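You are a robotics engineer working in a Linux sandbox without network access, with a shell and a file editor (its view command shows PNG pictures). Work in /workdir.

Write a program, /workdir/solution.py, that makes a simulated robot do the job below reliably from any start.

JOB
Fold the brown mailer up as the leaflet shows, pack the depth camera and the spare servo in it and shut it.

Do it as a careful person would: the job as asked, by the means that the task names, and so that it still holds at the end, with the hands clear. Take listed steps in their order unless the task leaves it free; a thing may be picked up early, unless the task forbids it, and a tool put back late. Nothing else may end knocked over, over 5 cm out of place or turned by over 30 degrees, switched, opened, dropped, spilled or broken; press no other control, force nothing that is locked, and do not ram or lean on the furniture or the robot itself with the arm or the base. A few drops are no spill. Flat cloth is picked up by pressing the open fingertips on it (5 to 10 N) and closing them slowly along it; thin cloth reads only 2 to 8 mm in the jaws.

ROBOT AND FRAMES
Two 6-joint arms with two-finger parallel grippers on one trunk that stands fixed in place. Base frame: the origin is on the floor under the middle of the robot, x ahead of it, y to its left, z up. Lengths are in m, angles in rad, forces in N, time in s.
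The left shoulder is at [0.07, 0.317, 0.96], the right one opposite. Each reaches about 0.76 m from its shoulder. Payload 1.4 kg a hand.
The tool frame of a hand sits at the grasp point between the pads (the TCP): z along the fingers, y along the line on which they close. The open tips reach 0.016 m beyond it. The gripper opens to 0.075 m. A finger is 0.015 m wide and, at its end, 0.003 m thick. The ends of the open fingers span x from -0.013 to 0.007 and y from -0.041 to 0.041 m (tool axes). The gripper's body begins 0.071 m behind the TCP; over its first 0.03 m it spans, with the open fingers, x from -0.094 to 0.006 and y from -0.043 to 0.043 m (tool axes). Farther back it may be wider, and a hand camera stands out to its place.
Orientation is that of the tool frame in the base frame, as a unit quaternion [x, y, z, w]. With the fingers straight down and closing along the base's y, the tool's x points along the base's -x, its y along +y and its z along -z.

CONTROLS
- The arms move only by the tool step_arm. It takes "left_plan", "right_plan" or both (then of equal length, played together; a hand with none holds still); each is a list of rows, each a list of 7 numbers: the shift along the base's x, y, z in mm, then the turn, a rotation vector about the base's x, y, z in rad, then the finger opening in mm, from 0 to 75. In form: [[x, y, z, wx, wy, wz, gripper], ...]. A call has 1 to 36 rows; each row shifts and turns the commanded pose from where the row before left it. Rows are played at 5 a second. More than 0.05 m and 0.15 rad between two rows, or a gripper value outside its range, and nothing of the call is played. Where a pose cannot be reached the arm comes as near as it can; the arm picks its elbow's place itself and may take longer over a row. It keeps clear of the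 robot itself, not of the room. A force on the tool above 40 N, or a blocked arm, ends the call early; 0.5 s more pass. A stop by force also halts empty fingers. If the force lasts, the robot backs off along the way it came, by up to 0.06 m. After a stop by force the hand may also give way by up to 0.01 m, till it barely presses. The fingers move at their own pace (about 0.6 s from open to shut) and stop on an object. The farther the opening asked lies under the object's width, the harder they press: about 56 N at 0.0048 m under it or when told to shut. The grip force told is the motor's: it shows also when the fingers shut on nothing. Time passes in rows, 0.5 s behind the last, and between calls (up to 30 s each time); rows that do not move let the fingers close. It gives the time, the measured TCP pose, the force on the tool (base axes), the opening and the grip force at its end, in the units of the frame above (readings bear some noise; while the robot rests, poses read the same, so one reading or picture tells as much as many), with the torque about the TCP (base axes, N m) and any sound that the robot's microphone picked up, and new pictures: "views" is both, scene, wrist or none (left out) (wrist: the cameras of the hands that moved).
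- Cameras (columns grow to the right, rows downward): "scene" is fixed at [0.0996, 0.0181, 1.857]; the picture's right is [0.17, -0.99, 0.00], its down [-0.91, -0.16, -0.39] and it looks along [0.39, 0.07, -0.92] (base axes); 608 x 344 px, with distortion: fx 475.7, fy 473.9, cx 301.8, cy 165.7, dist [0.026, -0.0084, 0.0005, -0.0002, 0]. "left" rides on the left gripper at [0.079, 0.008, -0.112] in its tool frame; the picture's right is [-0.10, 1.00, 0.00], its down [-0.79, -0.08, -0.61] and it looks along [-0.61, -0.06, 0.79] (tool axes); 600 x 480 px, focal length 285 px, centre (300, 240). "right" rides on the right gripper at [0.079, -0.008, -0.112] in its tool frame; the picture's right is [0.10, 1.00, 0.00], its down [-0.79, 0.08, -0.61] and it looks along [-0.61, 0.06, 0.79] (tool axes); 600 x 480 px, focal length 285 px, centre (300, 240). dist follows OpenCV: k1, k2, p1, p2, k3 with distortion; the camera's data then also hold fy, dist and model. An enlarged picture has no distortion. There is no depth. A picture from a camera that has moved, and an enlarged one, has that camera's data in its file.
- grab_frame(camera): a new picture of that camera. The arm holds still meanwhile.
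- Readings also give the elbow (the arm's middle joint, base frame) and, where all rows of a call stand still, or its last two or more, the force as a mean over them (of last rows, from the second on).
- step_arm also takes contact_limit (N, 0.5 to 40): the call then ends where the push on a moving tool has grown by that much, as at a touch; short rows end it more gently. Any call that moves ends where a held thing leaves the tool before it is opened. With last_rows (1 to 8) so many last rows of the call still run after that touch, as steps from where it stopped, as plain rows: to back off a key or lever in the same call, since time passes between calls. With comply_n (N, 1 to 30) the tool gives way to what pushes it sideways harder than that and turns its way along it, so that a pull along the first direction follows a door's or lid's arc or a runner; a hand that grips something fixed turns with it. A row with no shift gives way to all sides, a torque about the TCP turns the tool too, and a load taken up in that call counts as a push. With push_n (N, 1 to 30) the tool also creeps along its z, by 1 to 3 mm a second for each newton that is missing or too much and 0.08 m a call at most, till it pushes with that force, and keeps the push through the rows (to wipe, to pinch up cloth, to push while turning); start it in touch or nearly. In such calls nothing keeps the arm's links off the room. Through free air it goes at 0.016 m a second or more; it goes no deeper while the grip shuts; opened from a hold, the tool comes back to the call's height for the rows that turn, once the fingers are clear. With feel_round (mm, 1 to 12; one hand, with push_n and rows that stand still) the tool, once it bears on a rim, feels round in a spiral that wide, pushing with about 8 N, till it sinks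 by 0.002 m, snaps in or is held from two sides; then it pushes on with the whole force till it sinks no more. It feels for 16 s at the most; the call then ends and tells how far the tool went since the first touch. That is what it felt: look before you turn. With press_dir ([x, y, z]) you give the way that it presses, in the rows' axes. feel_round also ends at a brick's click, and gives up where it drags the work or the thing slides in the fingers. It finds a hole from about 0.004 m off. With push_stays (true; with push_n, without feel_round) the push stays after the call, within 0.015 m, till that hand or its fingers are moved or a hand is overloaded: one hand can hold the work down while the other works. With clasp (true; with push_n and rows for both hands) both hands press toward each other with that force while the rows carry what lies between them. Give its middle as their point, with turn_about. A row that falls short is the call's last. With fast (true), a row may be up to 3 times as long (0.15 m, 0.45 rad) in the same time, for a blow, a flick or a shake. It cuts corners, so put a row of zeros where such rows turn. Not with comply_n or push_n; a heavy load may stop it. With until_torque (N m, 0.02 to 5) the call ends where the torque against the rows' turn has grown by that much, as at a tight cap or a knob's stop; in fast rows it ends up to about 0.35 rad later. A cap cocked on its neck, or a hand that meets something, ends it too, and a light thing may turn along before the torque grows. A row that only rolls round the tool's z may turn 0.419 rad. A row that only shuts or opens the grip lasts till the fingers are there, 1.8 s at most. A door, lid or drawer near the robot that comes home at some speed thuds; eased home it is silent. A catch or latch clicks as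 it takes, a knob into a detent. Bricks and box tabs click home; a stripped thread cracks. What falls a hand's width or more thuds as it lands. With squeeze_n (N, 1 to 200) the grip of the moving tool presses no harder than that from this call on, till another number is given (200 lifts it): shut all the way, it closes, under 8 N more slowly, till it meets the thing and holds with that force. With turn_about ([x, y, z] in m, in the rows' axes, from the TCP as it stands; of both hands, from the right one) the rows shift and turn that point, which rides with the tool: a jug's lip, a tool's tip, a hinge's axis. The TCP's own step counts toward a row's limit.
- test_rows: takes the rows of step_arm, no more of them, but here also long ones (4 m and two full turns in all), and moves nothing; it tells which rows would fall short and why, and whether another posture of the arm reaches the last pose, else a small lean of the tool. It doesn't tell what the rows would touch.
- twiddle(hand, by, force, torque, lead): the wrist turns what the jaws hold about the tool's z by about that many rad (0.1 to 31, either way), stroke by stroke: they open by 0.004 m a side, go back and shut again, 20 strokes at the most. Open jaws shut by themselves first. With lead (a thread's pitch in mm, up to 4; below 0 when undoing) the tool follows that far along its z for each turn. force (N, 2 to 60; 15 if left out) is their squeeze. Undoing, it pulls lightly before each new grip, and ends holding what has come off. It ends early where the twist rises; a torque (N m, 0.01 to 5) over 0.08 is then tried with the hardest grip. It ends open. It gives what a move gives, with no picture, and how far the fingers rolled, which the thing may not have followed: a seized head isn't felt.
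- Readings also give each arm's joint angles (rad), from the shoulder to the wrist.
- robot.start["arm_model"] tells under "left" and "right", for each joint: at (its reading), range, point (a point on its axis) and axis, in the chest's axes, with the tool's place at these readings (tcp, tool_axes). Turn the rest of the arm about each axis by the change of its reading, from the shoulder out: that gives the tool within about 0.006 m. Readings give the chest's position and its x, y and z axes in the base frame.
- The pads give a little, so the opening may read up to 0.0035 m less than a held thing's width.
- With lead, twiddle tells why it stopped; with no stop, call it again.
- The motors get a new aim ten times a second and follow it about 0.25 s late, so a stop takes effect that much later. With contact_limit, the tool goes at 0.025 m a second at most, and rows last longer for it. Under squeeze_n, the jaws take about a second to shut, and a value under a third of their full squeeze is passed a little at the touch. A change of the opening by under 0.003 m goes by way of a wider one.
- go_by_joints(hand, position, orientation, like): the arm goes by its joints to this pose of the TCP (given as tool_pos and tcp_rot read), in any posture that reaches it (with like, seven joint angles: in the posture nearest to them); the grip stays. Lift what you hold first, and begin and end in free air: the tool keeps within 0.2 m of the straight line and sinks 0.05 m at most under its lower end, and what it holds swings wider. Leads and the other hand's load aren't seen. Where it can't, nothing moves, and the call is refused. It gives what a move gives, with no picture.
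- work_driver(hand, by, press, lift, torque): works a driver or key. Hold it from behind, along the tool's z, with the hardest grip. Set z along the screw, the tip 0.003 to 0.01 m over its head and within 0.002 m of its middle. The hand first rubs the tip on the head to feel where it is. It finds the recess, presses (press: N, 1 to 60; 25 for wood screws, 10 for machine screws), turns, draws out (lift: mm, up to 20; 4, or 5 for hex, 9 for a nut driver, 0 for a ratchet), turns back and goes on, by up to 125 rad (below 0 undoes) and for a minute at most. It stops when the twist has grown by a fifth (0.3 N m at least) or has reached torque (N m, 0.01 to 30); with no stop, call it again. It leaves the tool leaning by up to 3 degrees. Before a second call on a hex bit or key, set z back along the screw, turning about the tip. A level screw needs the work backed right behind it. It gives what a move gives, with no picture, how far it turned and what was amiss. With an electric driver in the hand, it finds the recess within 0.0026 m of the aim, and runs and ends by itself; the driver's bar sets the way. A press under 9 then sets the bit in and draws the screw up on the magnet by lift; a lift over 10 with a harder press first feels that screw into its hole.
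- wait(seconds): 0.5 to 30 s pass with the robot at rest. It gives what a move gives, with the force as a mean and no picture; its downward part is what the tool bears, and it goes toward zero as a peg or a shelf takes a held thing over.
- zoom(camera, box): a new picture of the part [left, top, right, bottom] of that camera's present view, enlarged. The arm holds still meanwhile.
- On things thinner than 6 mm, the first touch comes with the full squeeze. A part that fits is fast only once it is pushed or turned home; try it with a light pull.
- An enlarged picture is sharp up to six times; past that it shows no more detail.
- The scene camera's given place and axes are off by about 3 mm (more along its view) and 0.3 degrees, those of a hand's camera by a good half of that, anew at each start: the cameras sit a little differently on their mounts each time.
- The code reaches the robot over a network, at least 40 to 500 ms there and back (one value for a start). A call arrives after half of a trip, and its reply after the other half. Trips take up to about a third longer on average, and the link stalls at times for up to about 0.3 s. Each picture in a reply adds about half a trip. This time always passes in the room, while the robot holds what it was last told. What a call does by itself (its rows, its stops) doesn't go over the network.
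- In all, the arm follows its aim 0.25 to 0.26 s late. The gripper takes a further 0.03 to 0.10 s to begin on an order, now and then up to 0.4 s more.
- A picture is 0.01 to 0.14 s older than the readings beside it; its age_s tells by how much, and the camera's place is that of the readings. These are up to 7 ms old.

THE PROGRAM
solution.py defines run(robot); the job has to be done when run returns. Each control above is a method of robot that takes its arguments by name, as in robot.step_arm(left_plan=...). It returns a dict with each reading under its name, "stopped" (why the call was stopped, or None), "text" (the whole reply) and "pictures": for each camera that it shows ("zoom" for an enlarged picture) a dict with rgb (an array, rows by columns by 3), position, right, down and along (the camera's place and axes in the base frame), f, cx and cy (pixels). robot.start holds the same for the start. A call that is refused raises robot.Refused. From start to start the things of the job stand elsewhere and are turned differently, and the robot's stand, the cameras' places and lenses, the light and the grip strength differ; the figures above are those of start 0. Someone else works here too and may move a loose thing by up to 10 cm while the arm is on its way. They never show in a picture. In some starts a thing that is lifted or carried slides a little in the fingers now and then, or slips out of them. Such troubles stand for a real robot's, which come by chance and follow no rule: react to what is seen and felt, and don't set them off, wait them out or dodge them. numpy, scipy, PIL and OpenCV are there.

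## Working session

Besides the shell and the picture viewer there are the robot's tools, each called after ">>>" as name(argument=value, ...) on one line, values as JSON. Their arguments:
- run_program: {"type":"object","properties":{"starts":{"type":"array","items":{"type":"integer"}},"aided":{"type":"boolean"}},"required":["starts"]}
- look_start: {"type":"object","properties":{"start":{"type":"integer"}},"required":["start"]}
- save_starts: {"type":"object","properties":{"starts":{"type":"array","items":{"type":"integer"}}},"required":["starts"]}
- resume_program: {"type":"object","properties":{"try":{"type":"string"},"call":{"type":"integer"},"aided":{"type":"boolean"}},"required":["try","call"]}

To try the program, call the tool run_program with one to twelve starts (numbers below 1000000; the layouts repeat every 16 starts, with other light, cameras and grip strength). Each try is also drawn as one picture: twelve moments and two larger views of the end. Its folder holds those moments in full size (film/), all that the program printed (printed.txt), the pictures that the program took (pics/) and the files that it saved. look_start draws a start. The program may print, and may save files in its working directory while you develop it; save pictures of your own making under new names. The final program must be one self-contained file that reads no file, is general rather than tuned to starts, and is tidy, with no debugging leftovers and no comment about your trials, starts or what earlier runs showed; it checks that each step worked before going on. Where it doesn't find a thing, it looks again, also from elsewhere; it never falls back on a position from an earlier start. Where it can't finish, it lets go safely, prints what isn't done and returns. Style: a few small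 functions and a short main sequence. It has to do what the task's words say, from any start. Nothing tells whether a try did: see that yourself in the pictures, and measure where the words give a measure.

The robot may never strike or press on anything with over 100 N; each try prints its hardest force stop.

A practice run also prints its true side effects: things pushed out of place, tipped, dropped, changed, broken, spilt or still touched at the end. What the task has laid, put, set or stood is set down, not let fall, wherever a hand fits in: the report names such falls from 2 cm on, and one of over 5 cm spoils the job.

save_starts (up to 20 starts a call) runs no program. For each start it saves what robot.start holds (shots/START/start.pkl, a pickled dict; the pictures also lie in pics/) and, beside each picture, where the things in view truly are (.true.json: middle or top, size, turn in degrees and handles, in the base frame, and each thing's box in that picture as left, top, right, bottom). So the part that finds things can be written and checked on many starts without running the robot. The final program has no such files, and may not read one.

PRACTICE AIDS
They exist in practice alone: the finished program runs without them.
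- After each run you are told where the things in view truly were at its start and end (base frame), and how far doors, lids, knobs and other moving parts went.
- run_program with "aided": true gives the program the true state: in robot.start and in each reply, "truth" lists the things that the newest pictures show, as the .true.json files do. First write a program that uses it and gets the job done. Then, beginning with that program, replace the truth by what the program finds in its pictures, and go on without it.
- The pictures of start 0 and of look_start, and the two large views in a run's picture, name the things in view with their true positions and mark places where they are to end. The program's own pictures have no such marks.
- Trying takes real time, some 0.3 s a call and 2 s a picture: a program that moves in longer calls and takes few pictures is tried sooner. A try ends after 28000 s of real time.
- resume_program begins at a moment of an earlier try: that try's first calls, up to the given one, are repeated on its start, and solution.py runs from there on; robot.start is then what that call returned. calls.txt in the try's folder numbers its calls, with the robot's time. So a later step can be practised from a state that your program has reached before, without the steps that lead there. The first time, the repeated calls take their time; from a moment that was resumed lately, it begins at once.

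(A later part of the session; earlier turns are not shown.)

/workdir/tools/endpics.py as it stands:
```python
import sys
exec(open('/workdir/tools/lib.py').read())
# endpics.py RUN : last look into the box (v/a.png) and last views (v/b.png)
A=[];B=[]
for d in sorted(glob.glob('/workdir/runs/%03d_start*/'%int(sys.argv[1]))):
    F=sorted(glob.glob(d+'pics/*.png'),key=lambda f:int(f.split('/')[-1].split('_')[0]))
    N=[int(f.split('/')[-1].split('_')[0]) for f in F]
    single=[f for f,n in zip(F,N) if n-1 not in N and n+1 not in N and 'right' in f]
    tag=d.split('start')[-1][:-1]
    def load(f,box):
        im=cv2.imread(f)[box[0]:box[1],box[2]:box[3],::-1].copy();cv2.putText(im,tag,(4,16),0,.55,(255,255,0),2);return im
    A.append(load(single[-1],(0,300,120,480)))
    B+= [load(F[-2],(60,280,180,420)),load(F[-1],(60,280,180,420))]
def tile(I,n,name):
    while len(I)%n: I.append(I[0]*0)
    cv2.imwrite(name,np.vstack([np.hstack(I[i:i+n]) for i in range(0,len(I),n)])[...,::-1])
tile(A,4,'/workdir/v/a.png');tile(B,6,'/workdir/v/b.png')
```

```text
truly, parts that move: brown mailer right front ear turns from 90 (shut) to 0 (open) degrees: -0 at the start, -27.9 to 163.7 on the way, 89.4 at the end; brown mailer right outer wall turns from 90 (shut) to 0 (open) degrees: -0 at the start, -0 to 91.3 on the way, 89.5 at the end; brown mailer right wall top turns from 90 (shut) to 0 (open) degrees: -0 at the start, -0.1 to 98 on the way, 91.4 at the end; brown mailer right inner wall turns from 90 (shut) to 0 (open) degrees: -0 at the start, -0.1 to 110.6 on the way, 87.9 at the end; brown mailer left front ear turns from 90 (shut) to 0 (open) degrees: -0 at the start, -27.9 to 165.2 on the way, 89.4 at the end; brown mailer front wall turns from 90 (shut) to 0 (open)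 degrees: 0 at the start, 0 to 147.2 on the way, 86.5 at the end; brown mailer left wall top turns from 90 (shut) to 0 (open) degrees: -0 at the start, -0.1 to 98 on the way, 91.3 at the end; brown mailer left inner wall turns from 90 (shut) to 0 (open) degrees: -0 at the start, -0 to 112 on the way, 88 at the end
The mailer is folded, packed and shut.

start 140: the program ran to its end; ended at 1172 s after 488 calls; force stops 0; side effects: none; picture: runs/073_start140/film.png
truly, at the start (base frame, m): brown mailer middle [0.265, -0.025, 0.741], turned -59.0 degrees; depth camera middle [0.25, -0.295, 0.749], turned 146.0 degrees; brown mailer inside top [0.268, -0.023, 0.743], turned -59.0 degrees; spare servo middle [0.403, 0.331, 0.75], turned -124.0 degrees; brown mailer left back ear middle [0.281, 0.104, 0.741], turned to 0.0 degrees (shut 90.0, open 0.0); brown mailer left lid wing middle [0.356, 0.139, 0.741], turned to 0.0 degrees (shut 90.0, open 0.0); brown mailer right wall top middle [0.34, -0.152, 0.741], turned to -0.0 degrees (shut 90.0, open 0.0); brown mailer right front ear middle [0.248, -0.154, 0.741], turned to -0.0 degrees (shut 90.0, open 0.0); brown mailer right outer wall middle [0.323, -0.123, 0.741], turned to -0.0 degrees (shut 90.0, open 0.0); brown mailer left outer wall middle [0.206, 0.073, 0.741], turned to -0.0 degrees (shut 90.0, open 0.0); brown mailer right inner wall middle [0.357, -0.18, 0.741], turned to -0.0 degrees (shut 90.0, open 0.0); brown mailer left wall top middle [0.189, 0.102, 0.741], turned to -0.0 degrees (shut 90.0, open 0.0); brown mailer back wall middle [0.335, 0.017, 0.741], turned to -0.0 degrees (shut 90.0, open 0.0); brown mailer lid middle [0.404, 0.058, 0.741], turned to -0.0 degrees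 (shut 90.0, open 0.0); brown mailer left inner wall middle [0.172, 0.13, 0.741], turned to -0.0 degrees (shut 90.0, open 0.0); brown mailer right back ear middle [0.386, -0.072, 0.741], turned to 0.0 degrees (shut 90.0, open 0.0)
truly, at the end (base frame, m): brown mailer right wall top middle [0.334, -0.037, 0.802], turned to 91.8 degrees (shut 90.0, open 0.0); brown mailer left wall top middle [0.463, 0.059, 0.802], turned to 91.9 degrees (shut 90.0, open 0.0); brown mailer left front ear middle [0.444, 0.084, 0.772], turned to 89.4 degrees (shut 90.0, open 0.0); brown mailer front wall middle [0.367, 0.054, 0.772], turned to 86.1 degrees (shut 90.0, open 0.0); brown mailer right lid wing middle [0.343, -0.032, 0.778], turned to 93.7 degrees (shut 90.0, open 0.0); brown mailer tuck flap middle [0.369, 0.05, 0.771], turned to 88.1 degrees (shut 90.0, open 0.0); brown mailer back wall middle [0.429, -0.03, 0.772], turned to 91.3 degrees (shut 90.0, open 0.0); brown mailer right outer wall middle [0.332, -0.039, 0.772], turned to 89.5 degrees (shut 90.0, open 0.0); brown mailer left lid wing middle [0.457, 0.053, 0.778], turned to 90.3 degrees (shut 90.0, open 0.0); brown mailer right inner wall middle [0.337, -0.035, 0.773], turned to 87.5 degrees (shut 90.0, open 0.0); brown mailer left outer wall middle [0.466, 0.061, 0.772], turned to 89.5 degrees (shut 90.0, open 0.0); brown mailer left inner wall middle [0.46, 0.057, 0.773], turned to 87.4 degrees (shut 90.0, open 0.0); brown mailer lid middle [0.399, 0.011, 0.8], turned to 91.4 degrees (shut 90.0, open 0.0); leaflet middle [0.724, 0.074, 0.873], turned -94.0 degrees; duct tape middle [0.715, -0.4, 0.764], turned -90.0 degrees; notebook middle [0.715, 0.4, 0.746], turned -85.0 degrees
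truly, parts that move: brown mailer left back ear turns from 90 (shut) to 0 (open) degrees: 0 at the start, -8.8 to 157.7 on the way, 89.5 at the end; brown mailer left lid wing turns from 90 (shut) to 0 (open) degrees: 0 at the start, -0.4 to 156.7 on the way, 90.3 at the end; brown mailer right wall top turns from 90 (shut) to 0 (open) degrees: -0 at the start, -0.1 to 97.3 on the way, 91.8 at the end; brown mailer right front ear turns from 90 (shut) to 0 (open) degrees: -0 at the start, -27.9 to 171.4 on the way, 89.4 at the end; brown mailer right outer wall turns from 90 (shut) to 0 (open) degrees: -0 at the start, -0 to 91.4 on the way, 89.5 at the end; brown mailer left outer wall turns from 90 (shut) to 0 (open) degrees: -0 at the start, -0 to 90.9 on the way, 89.5 at the end; brown mailer right inner wall turns from 90 (shut) to 0 (open) degrees: -0 at the start, -0.1 to 111.8 on the way, 87.5 at the end; brown mailer left wall top turns from 90 (shut) to 0 (open) degrees: -0 at the start, -0.1 to 98.4 on the way, 91.9 at the end
The mailer is folded, packed and shut.

start 141: the program ran to its end; ended at 1241 s after 527 calls; force stops 0; side effects: none; picture: runs/073_start141/film.png
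truly, at the start (base frame, m): brown mailer middle [0.406, 0.044, 0.741], turned -89.0 degrees; depth camera middle [0.596, -0.143, 0.749], turned 156.0 degrees; brown mailer inside top [0.41, 0.044, 0.743], turned -89.0 degrees; spare servo middle [0.51, 0.295, 0.75], turned 0.0 degrees; brown mailer left inner wall middle [0.402, 0.225, 0.741], turned to -0.0 degrees (shut 90.0, open 0.0); brown mailer right inner wall middle [0.409, -0.137, 0.741], turned to -0.0 degrees (shut 90.0, open 0.0); brown mailer left wall top middle [0.403, 0.192, 0.741], turned to -0.0 degrees (shut 90.0, open 0.0); brown mailer right wall top middle [0.408, -0.104, 0.741], turned to -0.0 degrees (shut 90.0, open 0.0); brown mailer left front ear middle [0.323, 0.145, 0.741], turned to -0.0 degrees (shut 90.0, open 0.0)
truly, at the end (base frame, m): brown mailer middle [0.398, 0.012, 0.741], turned -143.0 degrees; brown mailer left wall top middle [0.462, 0.06, 0.802], turned to 92.1 degrees (shut 90.0, open 0.0); brown mailer left front ear middle [0.442, 0.085, 0.773], turned to 89.4 degrees (shut 90.0, open 0.0); brown mailer right wall top middle [0.334, -0.037, 0.802], turned to 92.1 degrees (shut 90.0, open 0.0); brown mailer front wall middle [0.365, 0.055, 0.772], turned to 84.4 degrees (shut 90.0, open 0.0); brown mailer tuck flap middle [0.368, 0.051, 0.773], turned to 89.4 degrees (shut 90.0, open 0.0); brown mailer left lid wing middle [0.456, 0.055, 0.779], turned to 89.0 degrees (shut 90.0, open 0.0); brown mailer right lid wing middle [0.342, -0.031, 0.779], turned to 95.0 degrees (shut 90.0, open 0.0); brown mailer left outer wall middle [0.464, 0.062, 0.772], turned to 89.6 degrees (shut 90.0, open 0.0); brown mailer left inner wall middle [0.458, 0.058, 0.773],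 turned to 87.2 degrees (shut 90.0, open 0.0); brown mailer back wall middle [0.428, -0.029, 0.772], turned to 91.3 degrees (shut 90.0, open 0.0); brown mailer right outer wall middle [0.331, -0.039, 0.772], turned to 89.6 degrees (shut 90.0, open 0.0); brown mailer right inner wall middle [0.337, -0.035, 0.773], turned to 87.2 degrees (shut 90.0, open 0.0); brown mailer lid middle [0.398, 0.011, 0.801], turned to 89.9 degrees (shut 90.0, open 0.0)
truly, parts that move: brown mailer left inner wall turns from 90 (shut) to 0 (open) degrees: -0 at the start, -0.1 to 111.6 on the way, 87.2 at the end; brown mailer right inner wall turns from 90 (shut) to 0 (open) degrees: -0 at the start, -0 to 111.6 on the way, 87.2 at the end; brown mailer left wall top turns from 90 (shut) to 0 (open) degrees: -0 at the start, -0.1 to 97.9 on the way, 92.1 at the end; brown mailer right wall top turns from 90 (shut) to 0 (open) degrees: -0 at the start, -0.1 to 97.5 on the way, 92.1 at the end; brown mailer left front ear turns from 90 (shut) to 0 (open) degrees: -0 at the start, -27.6 to 167.3 on the way, 89.4 at the end; brown mailer left outer wall turns from 90 (shut) to 0 (open) degrees: -0 at the start, -0 to 90.9 on the way, 89.6 at the end; brown mailer left back ear turns from 90 (shut) to 0 (open) degrees: 0 at the start, -16.8 to 158.7 on the way, 89.5 at the end; brown mailer right front ear turns from 90 (shut) to 0 (open) degrees: -0 at the start, -27.6 to 167.1 on the way, 89.4 at the end
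Backing off: the servo is not in the hand.
The mailer is folded, packed and shut.

start 142: the program ran to its end; ended at 1104 s after 491 calls; force stops 0; side effects: none; picture: runs/073_start142/film.png
truly, at the start (base frame, m): brown mailer middle [0.487, -0.075, 0.741], turned -61.0 degrees; depth camera middle [0.5, -0.307, 0.749], turned -165.0 degrees; brown mailer inside top [0.491, -0.073, 0.743], turned -61.0 degrees; spare servo middle [0.533, 0.204, 0.75], turned -19.0 degrees; brown mailer left inner wall middle [0.4, 0.084, 0.741], turned to -0.0 degrees (shut 90.0, open 0.0)
truly, at the end (base frame, m): brown mailer right wall top middle [0.34, -0.047, 0.802], turned to 91.7 degrees (shut 90.0, open 0.0); brown mailer left wall top middle [0.473, 0.043, 0.802], turned to 91.8 degrees (shut 90.0, open 0.0); brown mailer left front ear middle [0.456, 0.068, 0.772], turned to 89.4 degrees (shut 90.0, open 0.0); brown mailer front wall middle [0.377, 0.042, 0.772], turned to 86.4 degrees (shut 90.0, open 0.0); brown mailer right lid wing middle [0.349, -0.042, 0.778], turned to 94.1 degrees (shut 90.0, open 0.0); brown mailer tuck flap middle [0.379, 0.039, 0.771], turned to 88.3 degrees (shut 90.0, open 0.0); brown mailer right outer wall middle [0.337, -0.049, 0.772], turned to 89.5 degrees (shut 90.0, open 0.0); brown mailer back wall middle [0.435, -0.044, 0.772], turned to 91.3 degrees (shut 90.0, open 0.0); brown mailer right inner wall middle [0.343, -0.045, 0.773], turned to 87.6 degrees (shut 90.0, open 0.0); brown mailer left lid wing middle [0.467, 0.037, 0.778], turned to 90.5 degrees (shut 90.0, open 0.0); brown mailer left outer wall middle [0.476, 0.045, 0.772], turned to 89.5 degrees (shut 90.0, open 0.0);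 brown mailer left inner wall middle [0.47, 0.041, 0.773], turned to 87.6 degrees (shut 90.0, open 0.0); brown mailer lid middle [0.407, -0.002, 0.8], turned to 91.2 degrees (shut 90.0, open 0.0)
truly, parts that move: brown mailer left inner wall turns from 90 (shut) to 0 (open) degrees: -0 at the start, -0 to 110.2 on the way, 87.6 at the end; brown mailer right front ear turns from 90 (shut) to 0 (open) degrees: -0 at the start, -28.6 to 166.4 on the way, 89.4 at the end; brown mailer front wall turns from 90 (shut) to 0 (open) degrees: 0 at the start, 0 to 147.3 on the way, 86.4 at the end; brown mailer left wall top turns from 90 (shut) to 0 (open) degrees: -0 at the start, -0 to 98 on the way, 91.8 at the end; brown mailer right outer wall turns from 90 (shut) to 0 (open) degrees: -0 at the start, -0 to 91.2 on the way, 89.5 at the end; brown mailer left front ear turns from 90 (shut) to 0 (open) degrees: -0 at the start, -28.6 to 170.6 on the way, 89.4 at the end; brown mailer right wall top turns from 90 (shut) to 0 (open) degrees: -0 at the start, -0.1 to 97.8 on the way, 91.7 at the end; brown mailer right inner wall turns from 90 (shut) to 0 (open) degrees: -0 at the start, -0 to 110.5 on the way, 87.6 at the end
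The mailer is folded, packed and shut.

start 143: the program ran to its end; ended at 1086 s after 479 calls; force stops 0; side effects: none; picture: runs/073_start143/film.png
truly, at the start (base frame, m): brown mailer middle [0.535, 0.149, 0.741], turned 121.0 degrees; depth camera middle [0.485, -0.153, 0.749], turned -179.0 degrees; brown mailer inside top [0.531, 0.147, 0.743], turned 121.0 degrees; spare servo middle [0.435, 0.474, 0.75], turned -7.0 degrees; brown mailer right inner wall middle [0.443, 0.304, 0.741], turned to -0.0 degrees (shut 90.0, open 0.0); brown mailer right wall top middle [0.459, 0.276, 0.741], turned to -0.0 degrees (shut 90.0, open 0.0)
truly, at the end (base frame, m): brown mailer right wall top middle [0.327, -0.034, 0.803], turned to 90.3 degrees (shut 90.0, open 0.0); brown mailer left wall top middle [0.458, 0.058, 0.803], turned to 90.3 degrees (shut 90.0, open 0.0); brown mailer left front ear middle [0.44, 0.084, 0.772], turned to 89.4 degrees (shut 90.0, open 0.0); brown mailer front wall middle [0.362, 0.056, 0.772], turned to 86.4 degrees (shut 90.0, open 0.0); brown mailer tuck flap middle [0.364, 0.052, 0.773], turned to 89.3 degrees (shut 90.0, open 0.0); brown mailer back wall middle [0.422, -0.029, 0.772], turned to 91.3 degrees (shut 90.0, open 0.0); brown mailer right lid wing middle [0.335, -0.029, 0.779], turned to 93.4 degrees (shut 90.0, open 0.0); brown mailer left lid wing middle [0.452, 0.053, 0.779], turned to 89.0 degrees (shut 90.0, open 0.0); brown mailer right outer wall middle [0.324, -0.036, 0.772], turned to 89.5 degrees (shut 90.0, open 0.0); brown mailer right inner wall middle [0.33, -0.032, 0.773], turned to 89.0 degrees (shut 90.0, open 0.0); brown mailer left outer wall middle [0.461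, 0.06, 0.772], turned to 89.5 degrees (shut 90.0, open 0.0); brown mailer left inner wall middle [0.455, 0.056, 0.773], turned to 89.0 degrees (shut 90.0, open 0.0); brown mailer lid middle [0.393, 0.012, 0.801], turned to 90.2 degrees (shut 90.0, open 0.0)
truly, parts that move: brown mailer right inner wall turns from 90 (shut) to 0 (open) degrees: -0 at the start, -0.1 to 111.2 on the way, 89 at the end; brown mailer right wall top turns from 90 (shut) to 0 (open) degrees: -0 at the start, -0.1 to 92.6 on the way, 90.3 at the end; brown mailer right back ear turns from 90 (shut) to 0 (open) degrees: 0 at the start, -8.3 to 156.6 on the way, 89.5 at the end; brown mailer right lid wing turns from 90 (shut) to 0 (open) degrees: 0 at the start, -0.5 to 160.8 on the way, 93.4 at the end; brown mailer right outer wall turns from 90 (shut) to 0 (open) degrees: -0 at the start, -0 to 91.9 on the way, 89.5 at the end; brown mailer lid turns from 90 (shut) to 0 (open) degrees: -0 at the start, -17.4 to 90.2 on the way, 90.2 at the end; brown mailer back wall turns from 90 (shut) to 0 (open) degrees: -0 at the start, -0.1 to 140.2 on the way, 91.3 at the end; brown mailer right front ear turns from 90 (shut) to 0 (open) degrees: -0 at the start, -19.6 to 171.3 on the way, 89.4 at the end
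The mailer is folded, packed and shut.

start 144: the program ran to its end; ended at 1475 s after 540 calls; force stops 0; side effects: none; picture: runs/073_start144/film.png
truly, at the start (base frame, m): brown mailer middle [0.511, 0.291, 0.741], turned -170.0 degrees; depth camera middle [0.492, -0.146, 0.749], turned -164.0 degrees; brown mailer inside top [0.512, 0.287, 0.743], turned -170.0 degrees; spare servo middle [0.487, 0.512, 0.75], turned 156.0 degrees; brown mailer right front ear middle [0.397, 0.353, 0.741], turned to -0.0 degrees (shut 90.0, open 0.0); brown mailer right inner wall middle [0.333, 0.26, 0.741], turned to -0.0 degrees (shut 90.0, open 0.0); brown mailer right wall top middle [0.365, 0.266, 0.741], turned to -0.0 degrees (shut 90.0, open 0.0)
truly, at the end (base frame, m): brown mailer right wall top middle [0.339, -0.039, 0.803], turned to 88.7 degrees (shut 90.0, open 0.0); brown mailer left wall top middle [0.468, 0.056, 0.803], turned to 89.1 degrees (shut 90.0, open 0.0); brown mailer left front ear middle [0.45, 0.081, 0.772], turned to 89.4 degrees (shut 90.0, open 0.0); brown mailer front wall middle [0.372, 0.052, 0.772], turned to 86.0 degrees (shut 90.0, open 0.0); brown mailer tuck flap middle [0.374, 0.048, 0.772], turned to 88.8 degrees (shut 90.0, open 0.0); brown mailer right lid wing middle [0.347, -0.034, 0.779], turned to 92.1 degrees (shut 90.0, open 0.0); brown mailer left lid wing middle [0.46, 0.049, 0.779], turned to 96.4 degrees (shut 90.0, open 0.0); brown mailer right outer wall middle [0.336, -0.041, 0.772], turned to 89.5 degrees (shut 90.0, open 0.0); brown mailer right inner wall middle [0.342, -0.037, 0.773], turned to 90.6 degrees (shut 90.0, open 0.0); brown mailer left outer wall middle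 [0.471, 0.058, 0.772], turned to 89.5 degrees (shut 90.0, open 0.0); brown mailer left inner wall middle [0.465, 0.054, 0.773], turned to 90.2 degrees (shut 90.0, open 0.0); brown mailer back wall middle [0.434, -0.032, 0.772], turned to 91.2 degrees (shut 90.0, open 0.0); brown mailer lid middle [0.404, 0.008, 0.801], turned to 90.6 degrees (shut 90.0, open 0.0)
truly, parts that move: brown mailer right front ear turns from 90 (shut) to 0 (open) degrees: -0 at the start, -27.9 to 172 on the way, 89.4 at the end; brown mailer right inner wall turns from 90 (shut) to 0 (open) degrees: -0 at the start, -0.1 to 110.5 on the way, 90.6 at the end; brown mailer right wall top turns from 90 (shut) to 0 (open) degrees: -0 at the start, -0.1 to 97.5 on the way, 88.7 at the end; brown mailer right outer wall turns from 90 (shut) to 0 (open) degrees: -0 at the start, -0.1 to 91.4 on the way, 89.5 at the end; brown mailer right back ear turns from 90 (shut) to 0 (open) degrees: 0 at the start, -10.7 to 155.2 on the way, 89.5 at the end; brown mailer front wall turns from 90 (shut) to 0 (open) degrees: 0 at the start, 0 to 146.9 on the way, 86 at the end; brown mailer right lid wing turns from 90 (shut) to 0 (open) degrees: 0 at the start, -0.3 to 157 on the way, 92.1 at the end; brown mailer back wall turns from 90 (shut) to 0 (open) degrees: -0 at the start, -0.1 to 141.1 on the way, 91.2 at the end
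The mailer is folded, packed and shut.

start 146: the program ran to its end; ended at 1383 s after 536 calls; force stops 0; side effects: none; picture: runs/073_start146/film.png
truly, at the start (base frame, m): brown mailer middle [0.5, 0.041, 0.741], turned -155.0 degrees; depth camera middle [0.718, -0.337, 0.749], turned -6.0 degrees; brown mailer inside top [0.502, 0.037, 0.743], turned -155.0 degrees; spare servo middle [0.423, 0.268, 0.75], turned 74.0 degrees; brown mailer right front ear middle [0.373, 0.07, 0.741], turned to -0.0 degrees (shut 90.0, open 0.0); brown mailer front wall middle [0.466, 0.115, 0.741], turned to 0.0 degrees (shut 90.0, open 0.0); brown mailer right outer wall middle [0.397, -0.007, 0.741], turned to -0.0 degrees (shut 90.0, open 0.0); brown mailer right wall top middle [0.366, -0.022, 0.741], turned to -0.0 degrees (shut 90.0, open 0.0); brown mailer left front ear middle [0.559, 0.157, 0.741], turned to -0.0 degrees (shut 90.0, open 0.0); brown mailer right inner wall middle [0.337, -0.036, 0.741], turned to -0.0 degrees (shut 90.0, open 0.0); brown mailer right back ear middle [0.442, -0.075, 0.741], turned to 0.0 degrees (shut 90.0, open 0.0); brown mailer left outer wall middle [0.604, 0.089, 0.741], turned to -0.0 degrees (shut 90.0, open 0.0); brown mailer back wall middle [0.535, -0.033, 0.741], turned to -0.0 degrees (shut 90.0, open 0.0); brown mailer left wall top middle [0.634, 0.104, 0.741], turned to -0.0 degrees (shut 90.0, open 0.0); brown mailer left inner wall middle [0.664, 0.118, 0.741], turned to -0.0 degrees (shut 90.0, open 0.0); brown mailer left back ear middle [0.627, 0.012, 0.741], turned to 0.0 degrees (shut 90.0, open 0.0)
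truly, at the end (base frame, m): brown mailer middle [0.452, 0.01, 0.741], turned -144.0 degrees; brown mailer right wall top middle [0.387, -0.037, 0.802], turned to 92.0 degrees (shut 90.0, open 0.0); brown mailer left wall top middle [0.517, 0.057, 0.802], turned to 92.0 degrees (shut 90.0, open 0.0); brown mailer left front ear middle [0.499, 0.082, 0.772], turned to 89.4 degrees (shut 90.0, open 0.0); brown mailer tuck flap middle [0.423, 0.05, 0.775], turned to 90.3 degrees (shut 90.0, open 0.0); brown mailer front wall middle [0.421, 0.054, 0.772], turned to 86.0 degrees (shut 90.0, open 0.0); brown mailer right lid wing middle [0.396, -0.031, 0.78], turned to 95.3 degrees (shut 90.0, open 0.0); brown mailer right outer wall middle [0.384, -0.039, 0.772], turned to 89.5 degrees (shut 90.0, open 0.0); brown mailer right inner wall middle [0.39, -0.035, 0.773], turned to 87.3 degrees (shut 90.0, open 0.0); brown mailer left lid wing middle [0.51, 0.052, 0.78], turned to 91.5 degrees (shut 90.0, open 0.0); brown mailer lid middle [0.452, 0.01, 0.802], turned to 89.0 degrees (shut 90.0, open 0.0); brown mailer left outer wall middle [0.52, 0.059, 0.772], turned to 89.6 degrees (shut 90.0, open 0.0); brown mailer left inner wall middle [0.514, 0.055, 0.773], turned to 87.3 degrees (shut 90.0, open 0.0); brown mailer back wall middle [0.482, -0.031, 0.772], turned to 91.3 degrees (shut 90.0, open 0.0)
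truly, parts that move: brown mailer right front ear turns from 90 (shut) to 0 (open) degrees: -0 at the start, -27.9 to 172 on the way, 89.4 at the end; brown mailer front wall turns from 90 (shut) to 0 (open) degrees: 0 at the start, 0 to 146.5 on the way, 86 at the end; brown mailer right outer wall turns from 90 (shut) to 0 (open) degrees: -0 at the start, -2 to 91.5 on the way, 89.5 at the end; brown mailer right wall top turns from 90 (shut) to 0 (open) degrees: -0 at the start, -0 to 96.1 on the way, 92 at the end; brown mailer left front ear turns from 90 (shut) to 0 (open) degrees: -0 at the start, -27.9 to 169 on the way, 89.4 at the end; brown mailer right inner wall turns from 90 (shut) to 0 (open) degrees: -0 at the start, -0 to 111.4 on the way, 87.3 at the end; brown mailer right back ear turns from 90 (shut) to 0 (open) degrees: 0 at the start, -8.3 to 155.2 on the way, 89.5 at the end; brown mailer left outer wall turns from 90 (shut) to 0 (open) degrees: -0 at the start, -0 to 90.9 on the way, 89.6 at the end
The mailer is folded, packed and shut.
```

```bash
cd /workdir; python3 tools/endpics.py 73; cmp solution.py old/final_C.py && cmp solution.py runs/073_start146/solution.py && echo same
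```

```text
same
```

View /workdir/v/a.png

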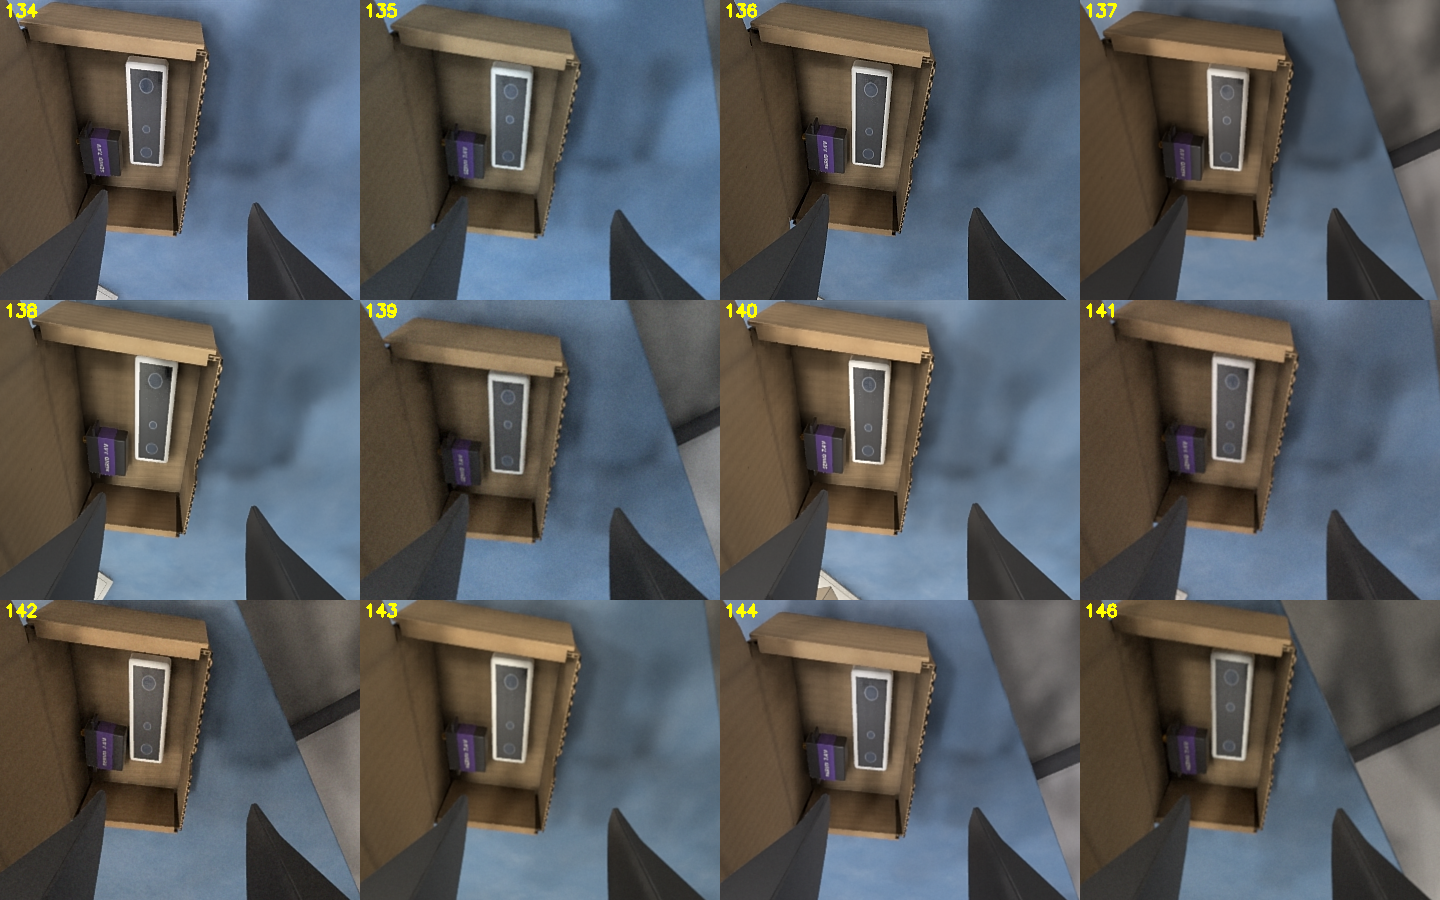

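View /workdir/v/b.png

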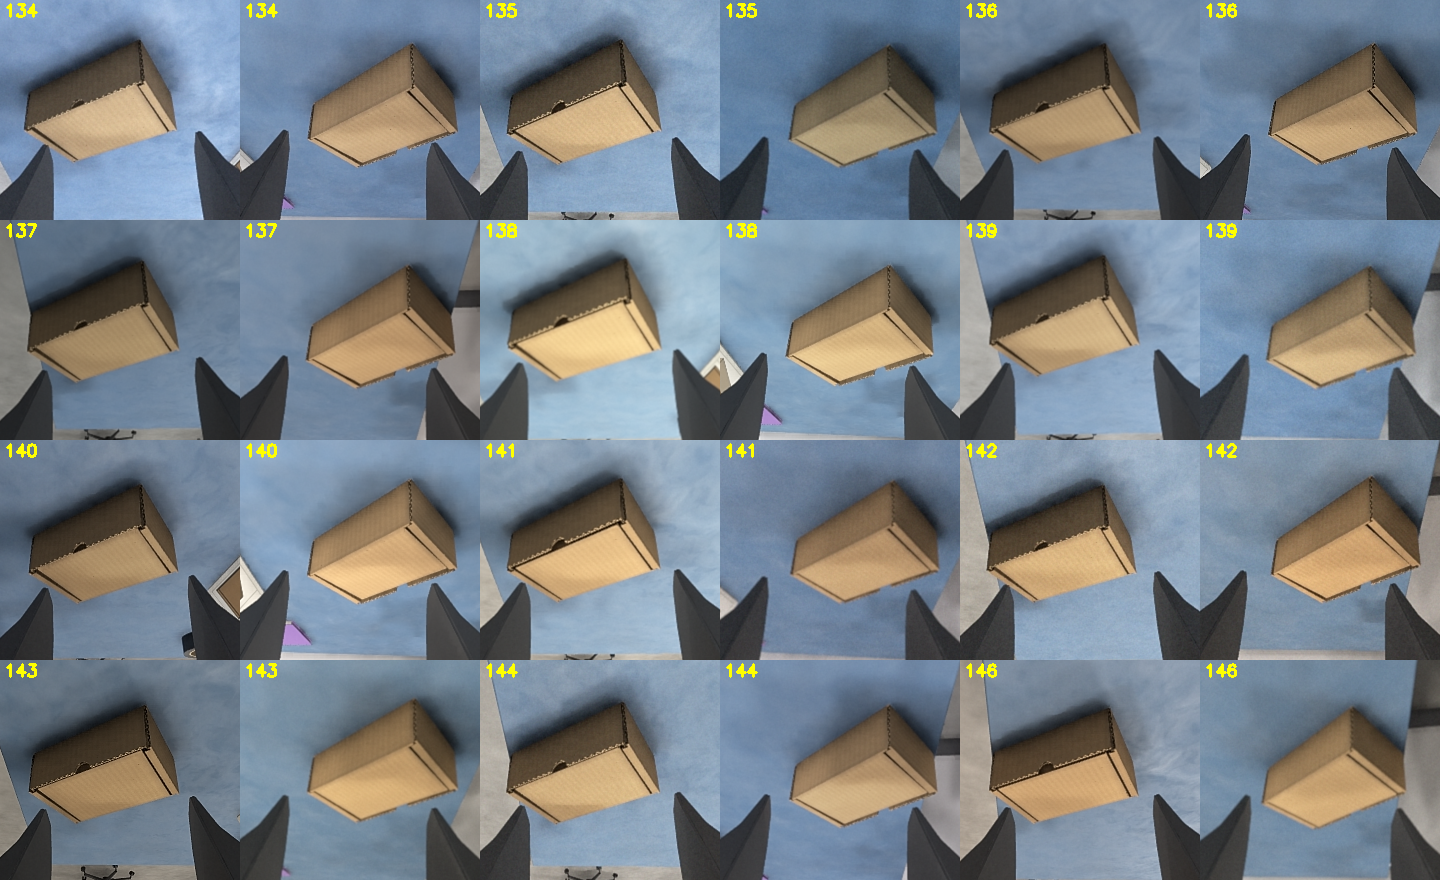

